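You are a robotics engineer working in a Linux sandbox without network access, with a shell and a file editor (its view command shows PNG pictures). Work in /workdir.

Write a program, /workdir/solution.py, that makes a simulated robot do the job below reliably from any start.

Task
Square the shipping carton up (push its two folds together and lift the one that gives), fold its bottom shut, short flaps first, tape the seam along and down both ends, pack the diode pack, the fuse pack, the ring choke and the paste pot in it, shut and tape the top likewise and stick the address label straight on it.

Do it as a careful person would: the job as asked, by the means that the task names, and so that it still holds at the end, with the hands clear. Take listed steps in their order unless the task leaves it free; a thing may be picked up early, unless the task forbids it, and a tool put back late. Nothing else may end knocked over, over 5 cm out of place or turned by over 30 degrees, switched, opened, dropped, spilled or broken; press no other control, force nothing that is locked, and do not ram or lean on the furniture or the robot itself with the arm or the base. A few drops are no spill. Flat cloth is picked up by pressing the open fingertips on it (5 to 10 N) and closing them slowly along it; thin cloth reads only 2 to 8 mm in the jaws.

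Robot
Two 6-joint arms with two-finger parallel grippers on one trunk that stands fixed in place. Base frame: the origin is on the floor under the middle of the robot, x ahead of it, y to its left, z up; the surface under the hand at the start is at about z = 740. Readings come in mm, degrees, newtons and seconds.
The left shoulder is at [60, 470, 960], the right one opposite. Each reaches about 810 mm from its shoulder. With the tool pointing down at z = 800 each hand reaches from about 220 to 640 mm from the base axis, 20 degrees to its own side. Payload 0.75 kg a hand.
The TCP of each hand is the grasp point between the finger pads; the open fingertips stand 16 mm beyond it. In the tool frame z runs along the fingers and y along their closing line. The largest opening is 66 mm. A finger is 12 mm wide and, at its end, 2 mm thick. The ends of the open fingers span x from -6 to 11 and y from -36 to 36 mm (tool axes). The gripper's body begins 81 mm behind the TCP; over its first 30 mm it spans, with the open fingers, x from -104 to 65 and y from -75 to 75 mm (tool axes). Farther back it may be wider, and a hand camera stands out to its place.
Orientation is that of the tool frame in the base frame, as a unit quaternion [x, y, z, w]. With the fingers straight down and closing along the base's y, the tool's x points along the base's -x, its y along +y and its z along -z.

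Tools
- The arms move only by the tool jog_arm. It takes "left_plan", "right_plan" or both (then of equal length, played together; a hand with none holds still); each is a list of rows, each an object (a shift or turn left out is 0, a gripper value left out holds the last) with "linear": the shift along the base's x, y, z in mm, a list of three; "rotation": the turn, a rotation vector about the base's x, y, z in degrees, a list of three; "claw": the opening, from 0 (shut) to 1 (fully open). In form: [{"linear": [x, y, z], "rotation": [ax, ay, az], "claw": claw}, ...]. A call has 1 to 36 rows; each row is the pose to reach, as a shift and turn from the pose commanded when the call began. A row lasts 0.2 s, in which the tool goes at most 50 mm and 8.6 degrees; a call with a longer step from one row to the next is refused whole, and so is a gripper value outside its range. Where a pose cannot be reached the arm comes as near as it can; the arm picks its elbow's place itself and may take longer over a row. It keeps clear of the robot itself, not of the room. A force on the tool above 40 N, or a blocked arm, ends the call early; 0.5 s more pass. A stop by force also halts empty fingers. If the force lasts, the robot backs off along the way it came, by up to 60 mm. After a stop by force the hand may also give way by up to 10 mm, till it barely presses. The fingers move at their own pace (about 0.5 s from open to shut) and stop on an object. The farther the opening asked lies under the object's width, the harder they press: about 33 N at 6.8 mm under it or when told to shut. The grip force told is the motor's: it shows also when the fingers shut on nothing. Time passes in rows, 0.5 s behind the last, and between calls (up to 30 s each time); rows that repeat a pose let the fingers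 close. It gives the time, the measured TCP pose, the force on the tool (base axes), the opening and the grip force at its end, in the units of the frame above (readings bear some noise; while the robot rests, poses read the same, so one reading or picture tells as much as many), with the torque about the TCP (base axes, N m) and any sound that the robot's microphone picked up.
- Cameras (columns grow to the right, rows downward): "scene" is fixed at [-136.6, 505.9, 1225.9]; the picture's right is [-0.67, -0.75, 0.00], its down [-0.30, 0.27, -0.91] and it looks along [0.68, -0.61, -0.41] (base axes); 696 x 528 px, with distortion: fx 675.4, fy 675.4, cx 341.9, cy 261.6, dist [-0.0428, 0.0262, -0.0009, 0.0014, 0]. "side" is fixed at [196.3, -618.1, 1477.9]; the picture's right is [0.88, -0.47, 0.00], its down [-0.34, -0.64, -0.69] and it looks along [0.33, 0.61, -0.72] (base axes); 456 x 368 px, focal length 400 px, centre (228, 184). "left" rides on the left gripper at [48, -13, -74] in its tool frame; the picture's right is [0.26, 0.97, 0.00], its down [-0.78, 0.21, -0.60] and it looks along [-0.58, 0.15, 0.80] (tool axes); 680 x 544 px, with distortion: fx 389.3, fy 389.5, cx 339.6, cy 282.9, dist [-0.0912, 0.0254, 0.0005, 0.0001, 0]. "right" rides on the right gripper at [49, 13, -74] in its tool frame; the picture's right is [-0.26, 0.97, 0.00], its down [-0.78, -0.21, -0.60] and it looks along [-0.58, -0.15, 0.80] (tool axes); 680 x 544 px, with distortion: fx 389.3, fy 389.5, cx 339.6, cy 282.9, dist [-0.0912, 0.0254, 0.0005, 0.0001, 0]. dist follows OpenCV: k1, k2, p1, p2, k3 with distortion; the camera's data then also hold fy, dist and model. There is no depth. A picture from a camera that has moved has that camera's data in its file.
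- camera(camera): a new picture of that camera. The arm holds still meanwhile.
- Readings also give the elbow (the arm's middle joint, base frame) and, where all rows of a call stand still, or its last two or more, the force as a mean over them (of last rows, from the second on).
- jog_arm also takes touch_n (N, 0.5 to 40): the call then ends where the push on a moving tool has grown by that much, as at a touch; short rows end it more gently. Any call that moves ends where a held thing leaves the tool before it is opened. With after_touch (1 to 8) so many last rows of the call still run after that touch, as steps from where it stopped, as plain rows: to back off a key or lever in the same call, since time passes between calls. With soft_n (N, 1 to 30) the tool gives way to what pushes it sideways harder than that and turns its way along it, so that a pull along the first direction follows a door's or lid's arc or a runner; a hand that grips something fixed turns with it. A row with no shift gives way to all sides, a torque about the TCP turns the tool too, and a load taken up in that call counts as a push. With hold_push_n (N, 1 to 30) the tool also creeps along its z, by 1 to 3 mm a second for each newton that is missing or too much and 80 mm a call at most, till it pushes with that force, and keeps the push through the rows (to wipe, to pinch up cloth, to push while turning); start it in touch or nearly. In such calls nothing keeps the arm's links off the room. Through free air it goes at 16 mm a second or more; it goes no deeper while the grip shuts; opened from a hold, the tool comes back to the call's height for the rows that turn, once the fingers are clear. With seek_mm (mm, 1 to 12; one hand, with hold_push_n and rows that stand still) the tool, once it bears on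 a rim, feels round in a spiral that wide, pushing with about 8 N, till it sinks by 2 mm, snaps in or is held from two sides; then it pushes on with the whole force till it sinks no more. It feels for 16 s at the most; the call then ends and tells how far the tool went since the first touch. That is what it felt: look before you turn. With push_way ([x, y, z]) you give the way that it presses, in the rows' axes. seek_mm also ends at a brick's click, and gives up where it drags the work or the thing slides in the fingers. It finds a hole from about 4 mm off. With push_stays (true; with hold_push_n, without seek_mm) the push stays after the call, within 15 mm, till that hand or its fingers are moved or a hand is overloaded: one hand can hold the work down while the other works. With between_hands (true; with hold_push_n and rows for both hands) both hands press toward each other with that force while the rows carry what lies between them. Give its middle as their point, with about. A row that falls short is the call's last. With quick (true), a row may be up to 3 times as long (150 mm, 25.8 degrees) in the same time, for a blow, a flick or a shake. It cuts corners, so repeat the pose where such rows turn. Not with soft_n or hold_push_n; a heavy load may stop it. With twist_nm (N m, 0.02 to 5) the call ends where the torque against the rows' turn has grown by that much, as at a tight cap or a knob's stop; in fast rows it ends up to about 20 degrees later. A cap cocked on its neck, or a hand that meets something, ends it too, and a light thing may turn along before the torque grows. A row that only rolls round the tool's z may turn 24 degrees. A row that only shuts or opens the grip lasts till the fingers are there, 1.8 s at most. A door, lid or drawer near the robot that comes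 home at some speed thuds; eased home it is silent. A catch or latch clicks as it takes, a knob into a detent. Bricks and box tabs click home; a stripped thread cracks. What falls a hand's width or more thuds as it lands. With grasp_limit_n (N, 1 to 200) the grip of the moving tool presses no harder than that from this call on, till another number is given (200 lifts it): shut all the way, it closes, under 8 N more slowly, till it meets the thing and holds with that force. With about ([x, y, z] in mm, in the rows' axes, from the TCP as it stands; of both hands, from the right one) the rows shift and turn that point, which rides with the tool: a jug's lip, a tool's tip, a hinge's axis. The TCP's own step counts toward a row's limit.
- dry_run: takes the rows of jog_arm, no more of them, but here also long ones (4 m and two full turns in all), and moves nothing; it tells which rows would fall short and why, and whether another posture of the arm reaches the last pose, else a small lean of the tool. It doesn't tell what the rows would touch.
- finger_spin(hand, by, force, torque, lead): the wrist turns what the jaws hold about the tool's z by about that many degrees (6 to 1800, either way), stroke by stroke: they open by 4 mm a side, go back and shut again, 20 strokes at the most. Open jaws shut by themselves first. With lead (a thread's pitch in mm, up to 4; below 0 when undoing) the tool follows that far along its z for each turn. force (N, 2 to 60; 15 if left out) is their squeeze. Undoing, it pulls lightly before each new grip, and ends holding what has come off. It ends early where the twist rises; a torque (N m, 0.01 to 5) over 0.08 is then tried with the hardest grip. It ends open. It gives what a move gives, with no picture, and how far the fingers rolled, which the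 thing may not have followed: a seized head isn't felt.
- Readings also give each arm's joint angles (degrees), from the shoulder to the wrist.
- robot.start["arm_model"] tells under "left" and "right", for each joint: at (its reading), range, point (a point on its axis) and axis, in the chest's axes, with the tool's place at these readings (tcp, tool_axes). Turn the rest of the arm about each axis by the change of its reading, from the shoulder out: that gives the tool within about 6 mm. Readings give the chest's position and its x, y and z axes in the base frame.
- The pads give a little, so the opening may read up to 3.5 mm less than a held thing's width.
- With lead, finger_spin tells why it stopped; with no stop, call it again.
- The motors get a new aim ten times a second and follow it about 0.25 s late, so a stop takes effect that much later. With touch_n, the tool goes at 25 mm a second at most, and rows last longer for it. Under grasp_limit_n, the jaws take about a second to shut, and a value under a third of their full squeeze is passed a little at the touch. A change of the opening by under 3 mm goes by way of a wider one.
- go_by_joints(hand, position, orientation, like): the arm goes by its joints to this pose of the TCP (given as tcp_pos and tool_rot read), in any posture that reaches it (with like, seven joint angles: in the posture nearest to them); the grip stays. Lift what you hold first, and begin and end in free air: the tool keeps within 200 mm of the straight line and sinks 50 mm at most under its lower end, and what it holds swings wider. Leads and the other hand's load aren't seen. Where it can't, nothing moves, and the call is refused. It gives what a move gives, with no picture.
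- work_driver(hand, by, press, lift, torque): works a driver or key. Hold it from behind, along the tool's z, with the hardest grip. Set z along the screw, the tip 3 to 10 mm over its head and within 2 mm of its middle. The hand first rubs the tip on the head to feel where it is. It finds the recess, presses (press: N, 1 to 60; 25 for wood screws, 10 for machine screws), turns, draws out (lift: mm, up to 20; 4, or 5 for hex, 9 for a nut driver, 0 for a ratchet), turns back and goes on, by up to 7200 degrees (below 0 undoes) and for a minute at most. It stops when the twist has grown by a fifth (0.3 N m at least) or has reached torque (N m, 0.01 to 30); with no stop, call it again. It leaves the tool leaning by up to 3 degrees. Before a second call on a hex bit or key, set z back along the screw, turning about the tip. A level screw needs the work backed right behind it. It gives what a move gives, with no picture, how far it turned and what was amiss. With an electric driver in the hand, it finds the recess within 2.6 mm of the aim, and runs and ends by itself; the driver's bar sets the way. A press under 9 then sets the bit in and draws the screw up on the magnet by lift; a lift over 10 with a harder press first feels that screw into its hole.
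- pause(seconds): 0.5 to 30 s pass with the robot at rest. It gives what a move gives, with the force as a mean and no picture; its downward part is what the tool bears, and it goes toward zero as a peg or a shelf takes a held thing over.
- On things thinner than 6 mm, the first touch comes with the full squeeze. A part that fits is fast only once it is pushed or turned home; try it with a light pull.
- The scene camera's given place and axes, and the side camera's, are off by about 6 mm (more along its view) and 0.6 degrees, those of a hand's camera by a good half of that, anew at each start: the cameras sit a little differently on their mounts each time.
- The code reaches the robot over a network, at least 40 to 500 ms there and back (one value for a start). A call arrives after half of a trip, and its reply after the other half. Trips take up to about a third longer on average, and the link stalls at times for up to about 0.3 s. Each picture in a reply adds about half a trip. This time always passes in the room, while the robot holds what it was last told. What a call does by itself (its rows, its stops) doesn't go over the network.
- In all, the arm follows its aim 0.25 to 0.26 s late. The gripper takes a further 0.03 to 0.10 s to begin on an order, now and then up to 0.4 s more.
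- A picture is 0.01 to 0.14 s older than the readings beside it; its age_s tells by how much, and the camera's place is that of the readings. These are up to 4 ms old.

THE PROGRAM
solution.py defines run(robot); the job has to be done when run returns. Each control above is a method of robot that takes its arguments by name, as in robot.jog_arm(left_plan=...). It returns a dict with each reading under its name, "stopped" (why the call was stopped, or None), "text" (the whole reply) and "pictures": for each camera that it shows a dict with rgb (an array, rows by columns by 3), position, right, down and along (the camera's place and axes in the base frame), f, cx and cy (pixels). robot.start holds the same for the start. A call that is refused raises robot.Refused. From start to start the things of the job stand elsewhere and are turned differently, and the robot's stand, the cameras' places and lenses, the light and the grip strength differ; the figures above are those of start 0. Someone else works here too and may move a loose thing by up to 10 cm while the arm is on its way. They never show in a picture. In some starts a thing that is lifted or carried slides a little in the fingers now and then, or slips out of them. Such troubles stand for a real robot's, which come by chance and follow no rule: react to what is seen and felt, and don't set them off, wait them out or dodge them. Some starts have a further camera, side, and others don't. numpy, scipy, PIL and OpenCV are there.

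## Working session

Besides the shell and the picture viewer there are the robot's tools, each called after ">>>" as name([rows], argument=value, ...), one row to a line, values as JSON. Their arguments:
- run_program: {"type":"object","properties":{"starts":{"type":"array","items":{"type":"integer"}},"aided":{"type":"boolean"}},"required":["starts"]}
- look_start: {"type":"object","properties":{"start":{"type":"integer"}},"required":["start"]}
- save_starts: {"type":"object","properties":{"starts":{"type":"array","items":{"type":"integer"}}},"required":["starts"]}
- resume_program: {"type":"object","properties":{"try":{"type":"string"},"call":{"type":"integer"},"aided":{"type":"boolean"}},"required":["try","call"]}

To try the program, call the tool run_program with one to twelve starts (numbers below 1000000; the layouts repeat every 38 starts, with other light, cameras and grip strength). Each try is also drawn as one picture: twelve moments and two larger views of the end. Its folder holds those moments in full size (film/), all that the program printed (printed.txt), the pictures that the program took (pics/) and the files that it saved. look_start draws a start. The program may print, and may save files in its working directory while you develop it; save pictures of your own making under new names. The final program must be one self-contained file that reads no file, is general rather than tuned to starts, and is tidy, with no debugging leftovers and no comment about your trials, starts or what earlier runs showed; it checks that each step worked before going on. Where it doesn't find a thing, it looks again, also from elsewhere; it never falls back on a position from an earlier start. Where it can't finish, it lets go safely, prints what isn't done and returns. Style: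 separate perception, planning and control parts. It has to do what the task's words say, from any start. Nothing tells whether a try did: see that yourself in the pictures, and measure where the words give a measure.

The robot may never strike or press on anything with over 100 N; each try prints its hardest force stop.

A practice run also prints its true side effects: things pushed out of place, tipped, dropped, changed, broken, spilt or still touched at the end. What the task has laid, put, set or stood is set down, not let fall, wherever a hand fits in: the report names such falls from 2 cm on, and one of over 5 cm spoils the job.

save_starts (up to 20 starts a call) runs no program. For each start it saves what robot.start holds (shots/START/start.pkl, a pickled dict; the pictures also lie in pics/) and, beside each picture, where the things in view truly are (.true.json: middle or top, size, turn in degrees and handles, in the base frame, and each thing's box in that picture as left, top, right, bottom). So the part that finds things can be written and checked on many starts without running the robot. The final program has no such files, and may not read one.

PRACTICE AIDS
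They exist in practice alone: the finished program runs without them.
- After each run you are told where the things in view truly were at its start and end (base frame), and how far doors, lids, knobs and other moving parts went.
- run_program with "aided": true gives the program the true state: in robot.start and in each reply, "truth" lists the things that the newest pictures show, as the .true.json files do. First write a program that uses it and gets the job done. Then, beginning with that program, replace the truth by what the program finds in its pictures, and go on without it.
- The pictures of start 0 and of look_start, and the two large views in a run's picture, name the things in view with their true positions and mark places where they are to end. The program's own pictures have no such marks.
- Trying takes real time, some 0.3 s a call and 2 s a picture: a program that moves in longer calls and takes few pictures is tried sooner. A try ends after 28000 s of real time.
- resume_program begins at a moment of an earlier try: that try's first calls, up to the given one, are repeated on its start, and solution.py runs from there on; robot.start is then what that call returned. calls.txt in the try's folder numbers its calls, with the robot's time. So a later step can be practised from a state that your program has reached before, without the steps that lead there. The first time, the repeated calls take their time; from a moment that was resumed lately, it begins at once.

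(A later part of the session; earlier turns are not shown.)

```bash
cd /workdir && cat prog/f_job.py
```

```text
from e_control import *


# ======================================================================================
# The job. Every step looks, plans, acts and checks, and can be begun again from any state.
# ======================================================================================

REST = (20, -20, 120, 0, 70, 20)
CALIBRATION_POSTURES = {
    'left': ((50, 34, 76, -86, 25, -122), (51, 32, 71, -15, 49, 25), (66, 44, 76, -100, 72, -11), (56, 43, 68, -72, 40, 74),
             (51, 16, 82, 14, 26, 121), (29, -32, 134, 48, 27, 21), (80, 1, 135, -90, 63, 12)),
    'right': ((64, 37, 84, -82, 68, -112), (47, 29, 73, -55, 62, -12), (58, 42, 69, -65, 51, 120), (35, 25, 72, 10, 63, 24),
              (-6, 2, 111, 73, 48, 64), (44, -35, 154, -77, 22, 5), (65, -29, 144, -107, 35, -111))}
VIEWPOINTS = ((0, 1), (35, 0.9), (-35, 1.25), (10, 1.6), (60, 1.1))    # swing round the thing, and share of the distance
GOOD_FIT, TRIES = 0.5, 5
NO_PUSH = wrench()


class Moved(Trouble):
    """A thing is no longer where it was seen."""


class Eyes:
    """Takes the cameras to the things and keeps the scene up to date."""

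    def __init__(self, rig, scene):
        self.rig, self.scene = rig, scene
        self.other_states = ()

    def look(self, hand, point, swing=0, elevation=52, distance=340, steady=False):
        """A list with one view of the point, or an empty one if the camera cannot get there."""
        rig = self.rig
        plan = plan_look(self.scene, hand, rig[hand].mount, rig[OTHER[hand]].balls(), point,
                         toward_shoulder(hand, point) + swing, elevation, distance, steady)
        if plan.score < 0 or rig[hand].held:
            return []
        rig.travel(hand, plan.tools[hand](), FULL_GAP, hold=2)
        return [rig.picture(hand)]

    def find(self, name, near, hands, reach=130, swing=180, rise=0, distance=340, wanted=2, views=()):
        """The frame of a rigid thing, and the views that showed it."""
        views = list(views)
        for (side, far), hand in zip(VIEWPOINTS, itertools.cycle(hands)):
            views += self.look(hand, apply(near, LOOKS[name].centre), side, 66, distance * far)
            frame, quality = locate(views[-2:], name, near, reach, swing, rise)
            if quality > LOOKS[name].good_fit:
                if len(views) >= wanted:
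                    return frame, views
                near = frame
        raise Trouble(f'the {name} was not found')

    def confirm(self, hand, name, frame):
        """Looks once more from where the hand stands, just before it takes the thing."""
        found, quality = locate([self.rig.picture(hand)], name, frame, 0)
        if quality < 0.6 * LOOKS[name].good_fit or np.linalg.norm(apply(found, LOOKS[name].centre) - apply(frame, LOOKS[name].centre)) > 9:
            raise Moved(f'the {name} is not where it was seen')

    def see_carton(self, hands=HANDS, flaps=()):
        """Finds the carton anew; returns the views."""
        scene = self.scene
        for swing, far in VIEWPOINTS[:4]:
            views = [view for hand in hands for view in self.look(hand, scene.carton.middle, swing, 52, 420 * far)]
            fits = [locate_carton(views, state, flaps) for state in (scene.carton, *self.other_states)]
            carton, quality = max(fits, key=lambda found: found[1])
            if quality > GOOD_FIT:
                scene.carton, self.other_states = carton, ()
                return views
        raise Trouble('the carton was not found')

    def see_inside(self, name):
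        """Whether a look from above shows the good in the carton."""
        carton = self.scene.carton
        views = self.look('right', carton.middle, 0, 90, 280, steady=True)
        plane = [(x, y, GOODS[name][2] - SHORT_HINGE) for x in range(-96, 97, 4) for y in range(-66, 67, 4)]
        return bool(views) and share_of(views, LOOKS[name].colour, apply(carton.frame, plane)) > 0.015

    def confirm_carton(self, *hands):
        if any(disagreement(self.rig.picture(hand), self.scene.carton, self.scene.edge) > 0.1 for hand in hands):
            raise Moved('the carton is not where it was seen')


class Job:
    def __init__(self, robot):
        self.scene = Scene()
        self.rig = Rig(robot, self.scene)
        self.eyes = Eyes(self.rig, self.scene)
        self.tries = 0
        self.wary = True
        self.gun_home = None
        self.taped = self.label_laid = False

    def stages(self):
        def closing(end):
            return [(f'folding the short {end} flaps', self.fold_short_flaps),
                    (f'folding the long {end} flaps', self.fold_long_flaps), (f'taping the {end}', self.tape)]

        return [('calibrating the cameras', self.calibrate), ('finding the things', self.survey),
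                ('opening the carton', self.open_carton), ('squaring the carton', self.overbend),
                ('standing the carton up', self.stand_up), *closing('bottom'), ('turning the carton over', self.turn_over),
                *((f'packing the {name}', functools.partial(self.pack, name)) for name in GOODS),
                *closing('top'), ('sticking the label on', self.stick_label)]

    def attempt(self, stage):
        """Does a step; after trouble the hands are drawn back, the carton is found anew and it is tried again."""
        self.tries, surprises = 0, 0
        for attempt in itertools.count():
            self.wary = surprises < 2
            try:
                if attempt:
                    self.recover()
                return stage()
            except Moved as trouble:
                print(trouble)
                surprises += 1
            except (Trouble, self.rig.robot.Refused) as trouble:
                print(trouble)
                self.tries += 1
                if self.tries >= TRIES:
                    raise Trouble(trouble) from trouble

    # ---- Common moves

    def rest(self, *hands):
        for hand in hands:
            self.rig.travel(hand, REST)

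    def approach(self, poses, gaps, back=STANDOFF, check=True):
        """Brings the hands along their fingers to poses by the carton, after a last look at it."""
        for hand, tool in poses.items():
            self.rig.travel(hand, backed(tool, back), gaps[hand], hold=1)
        if check and self.wary:
            self.eyes.confirm_carton(*poses)
        self.rig.move(step=15, hold=1, **poses)
        self.rig.settle(*poses)

    def leave(self, *hands, back=STANDOFF):
        self.rig.move(step=15, pushes=dict.fromkeys(hands, NO_PUSH), **{hand: backed(self.rig[hand].goal, back) for hand in hands})

    def withdraw(self):
        """Frees the hands from whatever they touch. The gun is put back while the left hand still holds the carton."""
        rig = self.rig
        for hand in HANDS[::-1]:
            arm = rig[hand]
            if arm.held and not holds(arm):
                self.scene.lose(arm.held[0], arm.tool @ inverse(arm.held[1]))
                arm.release()
            arm.ease()
            if not arm.held:
                rig.stay(3, gaps={hand: min(arm.gap + 14, FULL_GAP) if arm.gap > arm.opening + 1 else arm.opening})
            for _ in range(4):
                goal = plan_retreat(self.scene, hand, arm.goal, arm.opening, arm.load, rig[OTHER[hand]].balls())
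                if goal is None:
                    break
                rig.move(step=12, **{hand: goal})
            if arm.held and arm.held[0] == 'gun':
                self.return_gun()

    def recover(self):
        self.withdraw()
        carton = self.scene.carton
        if carton is not None and self.scene.gun is not None:
            self.eyes.see_carton(flaps=(2, 3) if carton.standing else ())

    def give_up(self):
        """Sets down what the hands hold and takes them away."""
        self.withdraw()
        for hand in HANDS:
            if self.rig[hand].held:
                self.set_aside(hand)
        self.rest(*HANDS)

    # ---- Getting to know the room

    def calibrate(self):
        rig, views = self.rig, {hand: [] for hand in HANDS}
        self.rest('right')
        for hand in HANDS:
            for posture in CALIBRATION_POSTURES[hand]:
                rig.travel(hand, posture + rig.rng.uniform(-1, 1, 6) * (3, 0, 0, 6, 6, 12) * (self.tries > 0), hold=3)
                views[hand].append(rig.picture(hand))
            self.rest(hand)
        found, spots, doubt = calibrate(views['left'] + views['right'])
        if doubt > 0.6:
            raise Trouble('the pictures do not agree')
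        self.scene.card = find_card(spots, self.scene.table)
        for hand in HANDS:
            rig[hand].recalibrate(*found[hand], table_tint(views[hand]))

    def find_feeder(self, near, reach):
        scene = self.scene
        scene.label, views = self.eyes.find('label', near, ('left',), reach, 50, 3, 300)
        scene.feeder = scene.label @ pose(None, (26, 0, -FEEDER_SIZE[2]))
        return views

    def survey(self):
        scene, eyes = self.scene, self.eyes
        views = self.find_feeder(flat_pose(350, 130, scene.table + FEEDER_SIZE[2], 0), 200)
        scene.table = scene.feeder[2, 3]
        scene.tray, over_tray = eyes.find('tray', flat_pose(575, 190, scene.table, 0), ('left',), 170)
        for name in GOODS:
            near = shifted(scene.tray, TRAY_FLOOR * Z)
            frame, quality = locate(over_tray, name, near, 95)
            scene.goods[name] = frame if quality > LOOKS[name].good_fit else eyes.find(name, near, ('left',), 110, distance=260)[0]
        middle, over_carton = eyes.find('flat carton', flat_pose(460, -160, scene.table, -90), HANDS, 180, distance=420)
        gun, over_gun = eyes.find('gun', flat_pose(625, -540, scene.table + GUN_HALF, 0), ('right',), 180, 40, distance=400)
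        scene.edge = find_edge(views + over_carton + over_gun, scene.table)
        scene.carton, scene.gun = flat_carton(giving_way(over_carton, middle)), gun

    # ---- Moving the carton

    def bring(self, scores, seeds):
        """Moves the carton until it stands where scores(scene, carton) are good."""
        scene = self.scene
        for moving in (3, 6, 9, 12, 12, 12):
            start = scene.carton
            score, goal = best_place(start, seeds, lambda there: itertools.chain(scores(scene, there), reaching_scores(scene, start, there)), moving)
            if score < 0:
                raise Trouble('there is no room for the carton')
            if goal is start:
                return start
            self.drag(goal) if start.skew < 45 else self.draw(goal) if start.pinchable else self.carry(goal)
            self.eyes.see_carton()
            seeds = [(*goal.middle[:2], yaw_of(goal.frame))]
        raise Trouble('the carton does not go where it is led')

    def drag(self, goal):
        """Slides the flat carton toward the goal: with both hands, or without a turn with the right one alone."""
        rig, scene = self.rig, self.scene
        _, way = best_slide(scene, scene.carton, goal)
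        straight = slides(scene.carton, scene.carton.moved(goal.middle - scene.carton.middle, 0))[0]
        for way, hands in [(way[:count], HANDS) for count in (7, 5, 3)] + [(straight[:count], ('right',)) for count in (7, 5, 3)]:
            plan = plan_drag(scene, way, hands)
            if min(plan.score, passage(scene, way)) > 0:
                break
        else:
            raise Trouble('the flat carton is out of reach')
        self.approach({hand: shifted(tool, 12 * Z) for hand, tool in plan.poses(way[0]).items()}, dict.fromkeys(hands, 0))
        rig.move(step=5, hold=2, pushes=dict.fromkeys(hands, -11 * Z), **plan.poses(way[0]))
        for before, after in itertools.pairwise(way[::2]):
            goals = plan.poses(after)
            rig.stay(2, pushes={hand: 5 * unit((goals[hand] - plan.tools[hand](before))[:3, 3] + 1e-6 * Z) - 11 * Z for hand in hands})
            rig.move(step=8, hold=1, **goals)
        scene.carton = way[-1]
        rig.move(step=6, pushes=dict.fromkeys(hands, NO_PUSH), **{hand: shifted(rig[hand].tool, 12 * Z) for hand in hands})
        self.leave(*hands)

    def draw(self, goal):
        """Leads the open carton by one of its flaps."""
        rig, scene = self.rig, self.scene
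        start = scene.carton
        _, way = best_way(scene, start, goal)
        plan = plan_pinch(scene, way)
        if plan.score < 0:
            raise Trouble('no hand can lead the carton there')
        (hand, tool), = plan.tools.items()
        self.rest(OTHER[hand])
        self.approach(plan.poses(start), {hand: 30})
        rig.stay(4, gaps={hand: 0})
        if rig[hand].gap < 0.8:
            rig.stay(2, gaps={hand: 30})
            raise Trouble('the fingers missed the flap')
        self.eyes.other_states = (start, goal)
        rig.move(step=14, turning=4, **{hand: [shifted(tool(carton), 2 * Z) for carton in way]})
        rig.move(hold=2, **{hand: tool(goal)})
        scene.carton = goal
        rig.stay(3, gaps={hand: 26})
        self.leave(hand)

    def carry(self, goal):
        """Takes the carton between both hands to the goal."""
        rig, scene = self.rig, self.scene
        start = scene.carton
        plan, way = plan_carry(scene, start, goal), carry_way(scene, start, goal)
        if plan.score < 0:
            raise Trouble('the hands cannot carry the carton there')
        grip, *_ = squeeze_frame(start, goal)

        def squeeze(carton):
            across = (carton.frame @ grip)[:3, 0]
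            return {hand: -SIDE[hand] * 7 * across for hand in HANDS}

        self.approach(plan.poses(start, 20), dict.fromkeys(HANDS, 0), 30)
        rig.move(step=8, **plan.poses(start, 0))
        rig.stay(4, pushes=squeeze(start))
        self.eyes.other_states = (start, goal)
        for part in (way[1:6], way[6:10], way[10:-1]):
            rig.move(step=12, pushes=squeeze(part[-1]), **plan.ways([(carton, 0) for carton in part]))
            scene.carton = min((start, goal), key=lambda state: apart(state.frame, part[-1].frame)[1])
        rig.move(step=4, hold=2, **plan.poses(goal.at(shifted(goal.frame, -2 * Z)), 0))
        scene.carton = goal
        rig.move(step=6, pushes=dict.fromkeys(HANDS, NO_PUSH), **plan.poses(goal, 20))
        self.leave(*HANDS, back=30)

    # ---- Squaring up

    def open_carton(self):
        rig, scene = self.rig, self.scene
        if scene.carton.skew > 12:
            return
        scene.carton = replace(scene.carton, skew=FLAT)
        carton = self.bring(squaring_scores, grid((400, 450, 500), (-90, -150, -210, -270), (-90, -70, -110)))
        plan, along = plan_opening(scene, carton), carton.footing()[:3, 0]
        self.approach({hand: shifted(tool, Z * (scene.table + 6 - lowest(tool))) for hand, tool in plan.poses(FLAT, 12).items()},
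                      dict.fromkeys(HANDS, 0), 30)
        rig.feel_down(*HANDS)
        level = {hand: lowest(rig[hand].tool) - scene.table for hand in HANDS}
        level['right'] += (0, 1.2, -1, 2, 0)[self.tries]

        def poses(skew, out):
< truncated lines 310-447 >
...ve(*HANDS, back=60)
            self.eyes.see_carton(flaps=(2, 3))
        if min(scene.carton.up[2:]) < 32:
            raise Trouble('a long flap sprang back')

    # ---- Taping

    def fetch_gun(self):
        rig, scene = self.rig, self.scene
        scene.gun, _ = self.eyes.find('gun', scene.gun, ('right',), swing=180 if self.gun_home is not None else 40, distance=330, wanted=1)
        plan = plan_raising(scene, scene.gun)
        if plan.score < 0:
            raise Trouble('the gun cannot be raised where it lies')
        raised = plan.tools['right']
        rig.travel('right', backed(raised(0), 80), 44, hold=2)
        if self.wary:
            self.eyes.confirm('right', 'gun', scene.gun)
        rig.move(step=15, hold=1, right=backed(raised(0), 12))
        rig.settle('right')
        rig.move(step=4, hold=1, right=raised(0))
        self.gun_home = scene.gun if self.gun_home is None else self.gun_home
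        self.close('right', 'gun', GUN_GRIP)
        for shares, force in ((np.arange(1, 7) / 16, 2), (np.arange(7, 17) / 16, 3)):
            rig.move(pushes={'right': force * Z}, right=[raised(share) for share in shares])
        hanging = shifted(raised(1), 45 * Z)
        rig.move(step=12, pushes={'right': gun_wrench(hanging, 0 * Z)}, right=hanging)
        self.check_hold(rig['right'])

    def return_gun(self):
        rig, scene, arm = self.rig, self.scene, self.rig['right']
        raised = plan_raising(scene, self.gun_home).tools['right']
        over = shifted(raised(1), 45 * Z)
        if arm.goal[2, 3] > over[2, 3] - 20:
            rig.move(right=gun_way(scene, arm.goal, over, arm.load))
        upright = min(1, np.degrees(np.arcsin(-(arm.goal @ inverse(GUN_GRIP))[2, 0].clip(-1, 0))) / 88)
        for shares, force in ((np.linspace(upright, upright * 0.4, 10), 4), (np.linspace(upright * 0.4, 0, 7), 1)):
            rig.move(step=15, pushes={'right': force * Z}, right=[raised(share) for share in shares])
        rig.stay(4, gaps={'right': 44}, pushes={'right': NO_PUSH})
        arm.release()
        scene.gun = self.gun_home
        self.leave('right', back=80)
        scene.gun, _ = self.eyes.find('gun', scene.gun, ('right',), distance=330, wanted=1)
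        distance, angle = apart(scene.gun, self.gun_home)
        if distance > 35 or angle > 20:
            raise Trouble('the gun is not back in its place')
        self.gun_home = None

    def press_top(self, spot, gap, force):
        """The left hand comes down on the long flaps and keeps them shut."""
        self.rig.travel('left', shifted(spot, 30 * Z), gap, hold=1)
        self.rig.move(step=6, hold=3, pushes={'left': -force * Z}, left=spot)
        self.check_shut('left')

    def check_shut(self, hand):
        if lowest(self.rig[hand].tool) > self.scene.carton.top + 9:
            raise Trouble('the long flaps do not lie flat')

    def shut_seam(self):
        """The right hand shuts the long flaps, and the left one takes them over."""
        rig, scene, carton = self.rig, self.scene, self.scene.carton
        spot = plan_pressing(scene, carton, plan_taping(scene, carton), False).tools['left']()
        right = plan_shutting(scene, carton, spot).tools['right']
        self.rest('left')
        rig.travel('right', right(70), FULL_GAP, hold=1)
        if self.wary:
            self.eyes.confirm_carton('right')
        rig.settle('right')
        rig.move(step=6, hold=3, pushes={'right': -20 * Z}, right=right(0))
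        self.check_shut('right')
        scene.carton = replace(carton, up=SHUT)
        self.press_top(spot, FULL_GAP, 22)
        rig.move(step=10, pushes={'right': NO_PUSH}, right=[right(0), right(70)])

    def roll_tape(self):
        rig, scene, arm = self.rig, self.scene, self.rig['right']
        carton = scene.carton
        taping, ahead = plan_taping(scene, carton), seam_frame(carton)[:3, 0]
        gun = taping.tools['right']

        def roll(force, *stations, step=5, hold=0):
            rig.move(step, 3, hold, pushes={'right': gun_wrench(gun(*stations[-1]), force)}, right=[gun(*station) for station in stations])
            self.check_hold(arm)

        def press(way, force, *station):
            """Returns the push that makes the roller bear on an end wall with that force; much more would twist the gun."""
            push = 4.0
            for _ in range(6):
                roll(push * way, station, step=3, hold=2)
                lack = force - roller_force(arm.tool, arm.moment, way)
                if lack < 0.3:
                    break
                push += min(lack, 2.5)
            return push * way

        def lay(force, station):
            """Rolls on to the station; tells whether tape was heard to be laid."""
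            heard = len(rig.heard)
            roll(force, station, step=4)
            if 'snap' in rig.heard:
                raise Trouble('the tape tore')
            return 'rip' in rig.heard[heard:]

        def lay_top(*spots):
            """The roller is aimed at the height where it rests, and lower if the tape does not stick."""
            for along, share in spots:
                height = (inverse(seam_frame(carton)) @ arm.tool @ inverse(GUN_GRIP))[2, 3]
                if not any(lay(-force * Z, (along, height, share)) for force in (13, 18, 23)):
                    raise Trouble('the tape does not stick to the flaps')

        rig.move(right=gun_way(scene, arm.goal, gun(-140, -40, 0, 110), arm.load))
        rig.heard = ''
        for force in (4.8, 5.5, 6.2):
            roll(0 * Z, (-135, -40, 0), step=20, hold=1)
            rig.settle('right')
            if lay(press(ahead, force, -116, -40, 0), (-116, -8, 0)):
                break
        else:
            raise Trouble('the tape does not take on the far end')
        roll(0 * Z, (-119, -4, 0), (-114, 22, 0), (-92, 20, 0), step=4)
        roll(-13 * Z, (-92, 8, 0), step=3, hold=2)
        lay_top((-50, 0), (-5, 0))
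        rig.move(step=10, pushes={'left': NO_PUSH}, left=[rig['left'].goal] + [shifted(rig['left'].goal, 50 * Z + 10 * ahead)])
        self.press_top(plan_pressing(scene, carton, taping, True).tools['left'](), 0, 20)
        lay_top((45, 0.05), (94, 0.1))
        roll(0 * Z, (100, 20, 0.1), step=3)
        roll(0 * Z, (118, 22, 1), (131, 9, 1), (131, -12, 1), step=6)
        if not lay(press(-ahead, force, 116, -12, 1), (116, -48, 1)) and not lay(press(-ahead, force + 1, 116, -48, 1), (116, -52, 1)):
            raise Trouble('the tape does not take on the near end')
        roll(-2 * ahead, (116, -48, 0.3))
        roll(0 * Z, (150, -30, 0.3), (170, 60, 0.1), step=15)

    def tape(self):
        rig, scene = self.rig, self.scene
        if not self.taped:
            self.fold_long_flaps()
            self.bring(taping_scores, grid((370, 420), (-70, -120, -170), (0,)))
            self.shut_seam()
            self.eyes.see_carton(('right',))
            self.fetch_gun()
            self.roll_tape()
            self.taped = True
            self.leave('left', back=60)
        elif self.gun_home is not None:
            self.fetch_gun()
        if rig['right'].held:
            self.return_gun()
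        views = self.eyes.see_carton(flaps=(2, 3))
        if min(scene.carton.up[2:]) < 75 or share_of(views, tape_colour, apply(seam_frame(scene.carton), np.outer(np.linspace(-90, 90, 40), X))) < 0.7:
            self.taped = False
            raise Trouble('the seam is not taped shut')
        scene.carton = replace(scene.carton, up=SHUT)

    # ---- Packing

    def close(self, hand, name, grip):
        """Shuts the jaws on a thing, which from then on rides with the hand."""
        arm = self.rig[hand]
        self.rig.stay(5, gaps={hand: 0})
        arm.hold(name, grip)
        if not holds(arm):
            arm.release()
            self.rig.stay(3, gaps={hand: FULL_GAP})
            raise Trouble(f'the fingers missed the {name}')
        self.scene.take(name)

    @staticmethod
    def check_hold(arm):
        if not holds(arm):
            raise Trouble(f'the {arm.held[0]} slipped from the fingers')

    def find_good(self, hand, name):
        """Looks for the good where it was, on the tray or on the bench."""
        scene = self.scene
        frame, _ = self.eyes.find(name, scene.goods[name], (hand,), 125, distance=240, wanted=1)
        if abs(scene.floor_at(frame[:3, 3]) - frame[2, 3]) > 2:
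            frame[2, 3] = scene.floor_at(frame[:3, 3])
            frame, _ = self.eyes.find(name, frame, (hand,), 30, distance=240, wanted=1)
        scene.goods[name] = frame

    def take(self, hand, name, grips):
        rig, scene = self.rig, self.scene
        plan, grip = plan_taking(scene, hand, name, scene.goods[name], grips)
        if plan.score < 0:
            raise Trouble(f'the {name} is out of reach')
        tool = plan.tools[hand]
        rig.travel(hand, backed(tool(0), 55), taking_gap(name), hold=2)
        if self.wary:
            self.eyes.confirm(hand, name, scene.goods[name])
        rig.settle(hand)
        rig.move(step=10, hold=1, **{hand: tool(0)})
        rig.settle(hand)
        self.close(hand, name, grip)
        rig.move(step=12, **{hand: tool(50)})
        self.check_hold(rig[hand])

    def set_aside(self, hand):
        """Sets the held thing down where both hands can reach it."""
        rig, scene, arm = self.rig, self.scene, self.rig[hand]
        name, grip = arm.held
        plan = plan_handover(scene, name, [(0, grip)], hand)
        if plan.score < 0:
            raise Trouble(f'there is no room to set the {name} down')
        tool = plan.tools[hand]
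        rig.travel(hand, tool(50))
        rig.move(step=8, hold=2, **{hand: tool(-2)})
        self.check_hold(arm)
        rig.stay(4, gaps={hand: taking_gap(name)})
        arm.release()
        scene.lose(name, tool(0) @ inverse(grip))
        self.leave(hand, back=55)

    def fetch_good(self, name):
        """Gets the good into the right hand, by way of the left one if it lies too far off."""
        rig, scene, grips = self.rig, self.scene, [(0, packing_grip(name))]
        if not rig['left'].held:
            self.bring(functools.partial(packing_scores, names=list(scene.goods)), grid((400, 460, 520), (-220, -280, -340), (0, -45, -90)))
            if plan_taking(scene, 'right', name, scene.goods[name], grips)[0].score < 0:
                self.rest('right')
                self.find_good('left', name)
                self.take('left', name, handover_grips(scene, name))
        if rig['left'].held:
            self.set_aside('left')
        self.rest('left')
        self.find_good('right', name)
        self.take('right', name, grips)

    def put_in(self, name):
        rig, arm = self.rig, self.rig['right']
        plan = plan_placing(self.scene, self.scene.carton, name)
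        if plan.score < 0:
            self.set_aside('right')
            raise Trouble('the hand cannot reach into the carton')
        tool = plan.tools['right']
        rig.travel('right', tool(170), hold=2)
        if self.wary:
            self.eyes.confirm_carton('right')
        rig.settle('right')
        rig.move(step=12, hold=1, right=tool(36))
        rig.move(step=6, turning=3, hold=2, right=[tool(16), tool(0)])
        self.check_hold(arm)
        rig.stay(4, gaps={'right': GOODS[name][1] + 7})
        arm.release()
        rig.move(step=12, turning=4, right=[tool(16), tool(36), tool(170)])

    def pack(self, name):
        rig, scene = self.rig, self.scene
        if name in scene.goods and scene.carton.covers(scene.goods[name][:3, 3]):
            scene.take(name)
        if name in scene.goods or rig['left'].held:
            self.fetch_good(name)
        if rig['right'].held:
            self.put_in(name)
        self.eyes.see_carton(('right',))
        if not self.eyes.see_inside(name):
            raise Trouble(f'the {name} is not in the carton')

    # ---- Labelling

    def peel_label(self):
        rig, scene = self.rig, self.scene
        self.find_feeder(scene.label, 120)
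        plan = plan_peeling(scene)
        if plan.score < 0:
            raise Trouble('the label is out of reach')
        tool = plan.tools['left']()
        rig.travel('left', backed(tool, 45), 26, hold=2)
        if self.wary:
            self.eyes.confirm('left', 'label', scene.label)
        rig.move(step=6, hold=1, left=tool)
        rig.settle('left')
        self.close('left', 'label', inverse(scene.label) @ tool)
        rig.move(step=10, left=[shifted(tool, 20 * Z - 5 * scene.feeder[:3, 0]), shifted(tool, 80 * Z), shifted(tool, 170 * Z)])

    def stick_label(self):
        rig, scene = self.rig, self.scene
        if not self.label_laid:
            if not rig['left'].held:
                self.bring(labelling_scores, grid((380, 430, 480), (-70, -130, -190), (0, -25, -50)))
                self.rest('right')
                self.peel_label()
            plan = plan_laying(scene, scene.carton)
            lay, dab = (lambda *station: plan.tools['left'](station, None)), (lambda *spot: plan.tools['right'](None, spot))
            rig.travel('right', dab(70, -70, 60), 0, hold=1)
            rig.move(left=[shifted(lay(-40, 110, 40), 50 * Z), lay(-20, 110, 40)])
            if self.wary:
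                self.eyes.confirm_carton('right')
            rig.settle('left')
            rig.move(step=5, hold=2, left=[lay(*station) for station in ((-12, 76, 40), (-22, 58, 38), (-34, 35, 36), (-41, 15, 35), (-42, 7, 35))])
            rig.move(step=10, right=[dab(40, 0, 30), dab(40, 0, 1)])
            rig.stay(4, pushes={'right': -8 * Z})
            rig.stay(4, gaps={'left': 10})
            rig['left'].release()
            self.label_laid = True
            rig.move(step=4, left=lay(-75, 14, 35))
            rig.move(left=lay(-110, 70, 35))
            for last, spot in itertools.pairwise(((40, 0), (0, 0), (-44, 0), (-44, 25), (-44, -25), (0, -25), (44, -25), (44, 25), (0, 25))):
                rig.move(step=12, pushes={'right': NO_PUSH}, right=dab(*last, 14))
                rig.move(step=12, right=[dab(*spot, 14), dab(*spot, 2)])
                rig.move(hold=2, pushes={'right': -6 * Z}, right=dab(*spot, 0))
            rig.move(step=12, pushes={'right': NO_PUSH}, right=dab(*spot, 60))
        views = self.eyes.see_carton()
        found, quality = locate(views, 'label', label_place(scene.carton), 60, 40)
        if quality < GOOD_FIT or abs(wrap(yaw_of(found) - yaw_of(scene.carton.frame), 180)) > 10:
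            raise Trouble('the label does not sit straight on the carton')
        self.rest(*HANDS)


def run(robot):
    job = Job(robot)
    stages = job.stages()
    for index, (name, stage) in enumerate(stages):
        try:
            job.attempt(stage)
        except Trouble:
            print('Not done:', ', '.join(name for name, _ in stages[index:]))
            with contextlib.suppress(Trouble, robot.Refused):
                job.give_up()
            return
    print('The carton is packed, taped and labelled.')
```

```bash
cd /workdir && sed -n 305,450p prog/f_job.py
```

```text
        rig.feel_down(*HANDS)
        level = {hand: lowest(rig[hand].tool) - scene.table for hand in HANDS}
        level['right'] += (0, 1.2, -1, 2, 0)[self.tries]

        def poses(skew, out):
            return {hand: shifted(tool, Z * (level[hand] - (hand == 'left'))) for hand, tool in plan.poses(skew, out).items()}

        def pushes(force):
            return {'left': 0.75 * force * along, 'right': -force * along}

        def span():
            return np.linalg.norm(apply(rig['left'].tool, FINGERTIP) - apply(rig['right'].tool, FINGERTIP))

        force = (17, 17, 19, 19, 15)[self.tries]
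        rig.move(step=4, hold=1, **poses(FLAT, 9))
        rig.settle('right', within=0.8)
        rig.move(step=4, hold=1, **poses(FLAT, 0))
        rig.stay(8, pushes=pushes(force))
        flat_span = span()
        for skew in (10, 25):
            rig.move(step=5, hold=1, **poses(skew, 0))
        if span() > flat_span - 3.5:
            rig.move(step=8, **poses(FLAT, 0))
            rig.move(step=4, pushes=pushes(0), **poses(FLAT, 12))
            raise Trouble('the fold did not give')
        for skew, share in ((35, 0.85), (45, 0.68), (55, 0.45), (60, 0.35)):
            rig.move(step=8, pushes=pushes(share * force), **poses(skew, 0))
        rig.move(step=12, pushes=pushes(0), **{hand: [poses(45, 2)[hand], poses(20, 20)[hand]] for hand in HANDS})
        scene.table += (level['left'] + level['right']) / 2
        scene.carton = replace(carton, skew=21).on(scene.table)
        self.leave(*HANDS, back=30)
        self.eyes.see_carton()
        if scene.carton.skew <= 12:
            raise Trouble('the carton fell flat again')

    def overbend(self):
        """Bends the walls past the square, so that they spring back to it."""
        rig, scene = self.rig, self.scene
        self.open_carton()
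        carton = scene.carton
        if carton.skew < 85:
            plan = plan_overbend(scene, carton)
            if plan.score < -14:
                raise Trouble('the hands cannot reach the opened carton')
            footing, wall = carton.footing(), plan.tools['right']
            first = max(10, carton.skew - 12)
            pin = plan.tools['left'](first, 165, BOARD)
            self.approach({'left': shifted(pin, 5 * Z), 'right': wall(first, 165, BOARD)}, dict.fromkeys(HANDS, 0), 35)
            rig.move(step=6, hold=1, pushes={'left': -14 * Z}, left=pin, right=wall(first, 150, BOARD))
            arc = [(angle, 133, max(BOARD, 20 - (angle - first - 10) / 3)) for angle in np.arange(first + 15, 136, 5)]
            rig.move(step=12, right=[wall(*station) for station in arc])
            rig.move(step=6, pushes={'right': -3 * footing[:3, :3] @ unit(X + Z)}, right=wall(141, 133, BOARD))
            rig.wait(16)
            rig.move(step=12, pushes={'right': NO_PUSH}, right=[wall(angle, 133, BOARD) for angle in range(130, 70, -10)] + [wall(60, 150, 30)])
            scene.carton = replace(carton, skew=90)
            self.leave(*HANDS)
            self.eyes.see_carton()
        if scene.carton.skew < 85:
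            raise Trouble('the carton is not square yet')

    def stand_up(self):
        scene = self.scene
        if scene.carton.lying:
            self.overbend()
            start = scene.carton
            _, goal = best_place(stood_up(scene, start, 430), grid((380, 430, 480), (-60, -120, -180), (-90, -70)),
                                 lambda there: itertools.chain(short_flap_scores(scene, there), reaching_scores(scene, start, there)), 0)
            self.draw(goal)
            self.eyes.see_carton()
        if not scene.carton.standing:
            raise Trouble('the carton does not stand on its flaps')

    def turn_over(self):
        """Two quarter turns, end over end."""
        scene = self.scene
        for _ in range(3):
            if scene.carton.frame[2, 2] < -0.5:
                scene.carton = Carton(scene.carton.frame @ pose(rot_y(180)), up=UPRIGHT, down=SHUT)
                self.taped = False
            if scene.carton.up == UPRIGHT:
                return
            self.carry(plan_tumble(scene, scene.carton))
            self.eyes.see_carton()
        raise Trouble('the carton did not turn over')

    # ---- Folding

    def fold_short_flaps(self):
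        rig, scene = self.rig, self.scene
        carton = self.bring(short_flap_scores, grid((380, 430, 480), (-60, -120, -180), (-90, -70, -110)))
        plan = plan_short_flaps(scene, carton)
        self.approach(plan.poses(0, 20), dict.fromkeys(HANDS, 0))
        rig.move(step=6, **plan.poses(0, 0))
        for first, last, force in ((0, 30, 2), (30, 60, 3), (60, 90, 4), (90, 120, 4), (120, 142.5, 4)):
            rig.move(pushes={hand: -force * carton.flap(SHORT_FLAP[hand], last)[:3, 0] for hand in HANDS},
                     **plan.ways([(angle, 0) for angle in np.arange(first + 7.5, last + 1, 7.5)]))
        rig.wait(12)
        rig.move(pushes=dict.fromkeys(HANDS, NO_PUSH), **plan.ways([(angle, 0) for angle in np.arange(135, 59, -7.5)]))
        scene.carton = replace(carton.skewed(90), up=(73, 73, 0, 0))
        self.leave(*HANDS, back=60)
        self.eyes.see_carton(flaps=(0, 1))
        if min(scene.carton.up[:2]) < 50:
            raise Trouble('a short flap sprang back')
        scene.carton = replace(scene.carton, up=(73, 73, 0, 0))

    def fold_long_flap(self, hand, tool, forces, bracing):
        """Folds the hand's long flap flat, while the other hand bears down with the force bracing."""
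        rig, carton, first = self.rig, self.scene.carton, 0
        rig.move(step=6, **{hand: tool(0)})
        for last, force in forces:
            normal = carton.flap(LONG_FLAP[hand], last)[:3, 0]
            rig.move(pushes={hand: -force * normal, OTHER[hand]: force * normal * (1, 1, 0) - bracing * Z},
                     **{hand: [tool(angle) for angle in np.arange(first + 7.5, last + 1, 7.5)], OTHER[hand]: rig[OTHER[hand]].goal})
            first = last
        rig.stay(3, pushes={hand: -14 * Z})
        if lowest(rig[hand].tool) > carton.top + 12:
            raise Trouble('a long flap does not go down')

    def fold_long_flaps(self):
        rig, scene = self.rig, self.scene
        if min(scene.carton.up[2:]) < 32:
            carton = self.bring(long_flap_scores, grid((370, 420, 470), (-70, -120, -170), (0, -20, 20)))
            first = plan_first_long_flap(scene, carton)
            spread, fold = first.tools['right'], first.tools['left']
            rig.travel('right', spread(0, 0, 130), 46)
            self.approach({'left': fold(0, 20, 0)}, {'left': 0})
            rig.move(step=12, hold=1, right=spread(0, 0, 47))
            rig.settle('right')
            rig.stay(3, gaps={'right': 53})
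            rig.move(step=3, pushes={'right': -7 * Z}, right=spread(0, 0, 37))
            rig.move(step=3, gaps={'right': 48}, pushes={'right': -4 * Z}, right=spread(0, 0, 22))
            self.fold_long_flap('left', lambda angle: fold(angle, 0, 0), ((30, 3), (60, 4), (97.5, 8)), 3)
            scene.carton = replace(carton, up=(90, 90, 90, 0))
            rig.stay(3, gaps={'right': 30}, pushes={'right': NO_PUSH})
            rig.move(right=spread(0, 0, 140))
            second = plan_second_long_flap(scene, carton, rig['left'].goal).tools['right']
            self.approach({'right': second(0, 20)}, {'right': 0}, check=False)
            self.fold_long_flap('right', lambda angle: second(angle, 0), ((15, 2), (30, 3), (60, 4), (97.5, 8)), 14)
            rig.wait(12)
            back = np.arange(90, 40, -7.5)
            rig.move(pushes=dict.fromkeys(HANDS, NO_PUSH), left=[fold(angle, 0, 0) for angle in back], right=[second(angle, 0) for angle in back])
            scene.carton = replace(carton, up=(88, 88, 52, 52))
            self.leave(*HANDS, back=60)
            self.eyes.see_carton(flaps=(2, 3))
        if min(scene.carton.up[2:]) < 32:
            raise Trouble('a long flap sprang back')
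```

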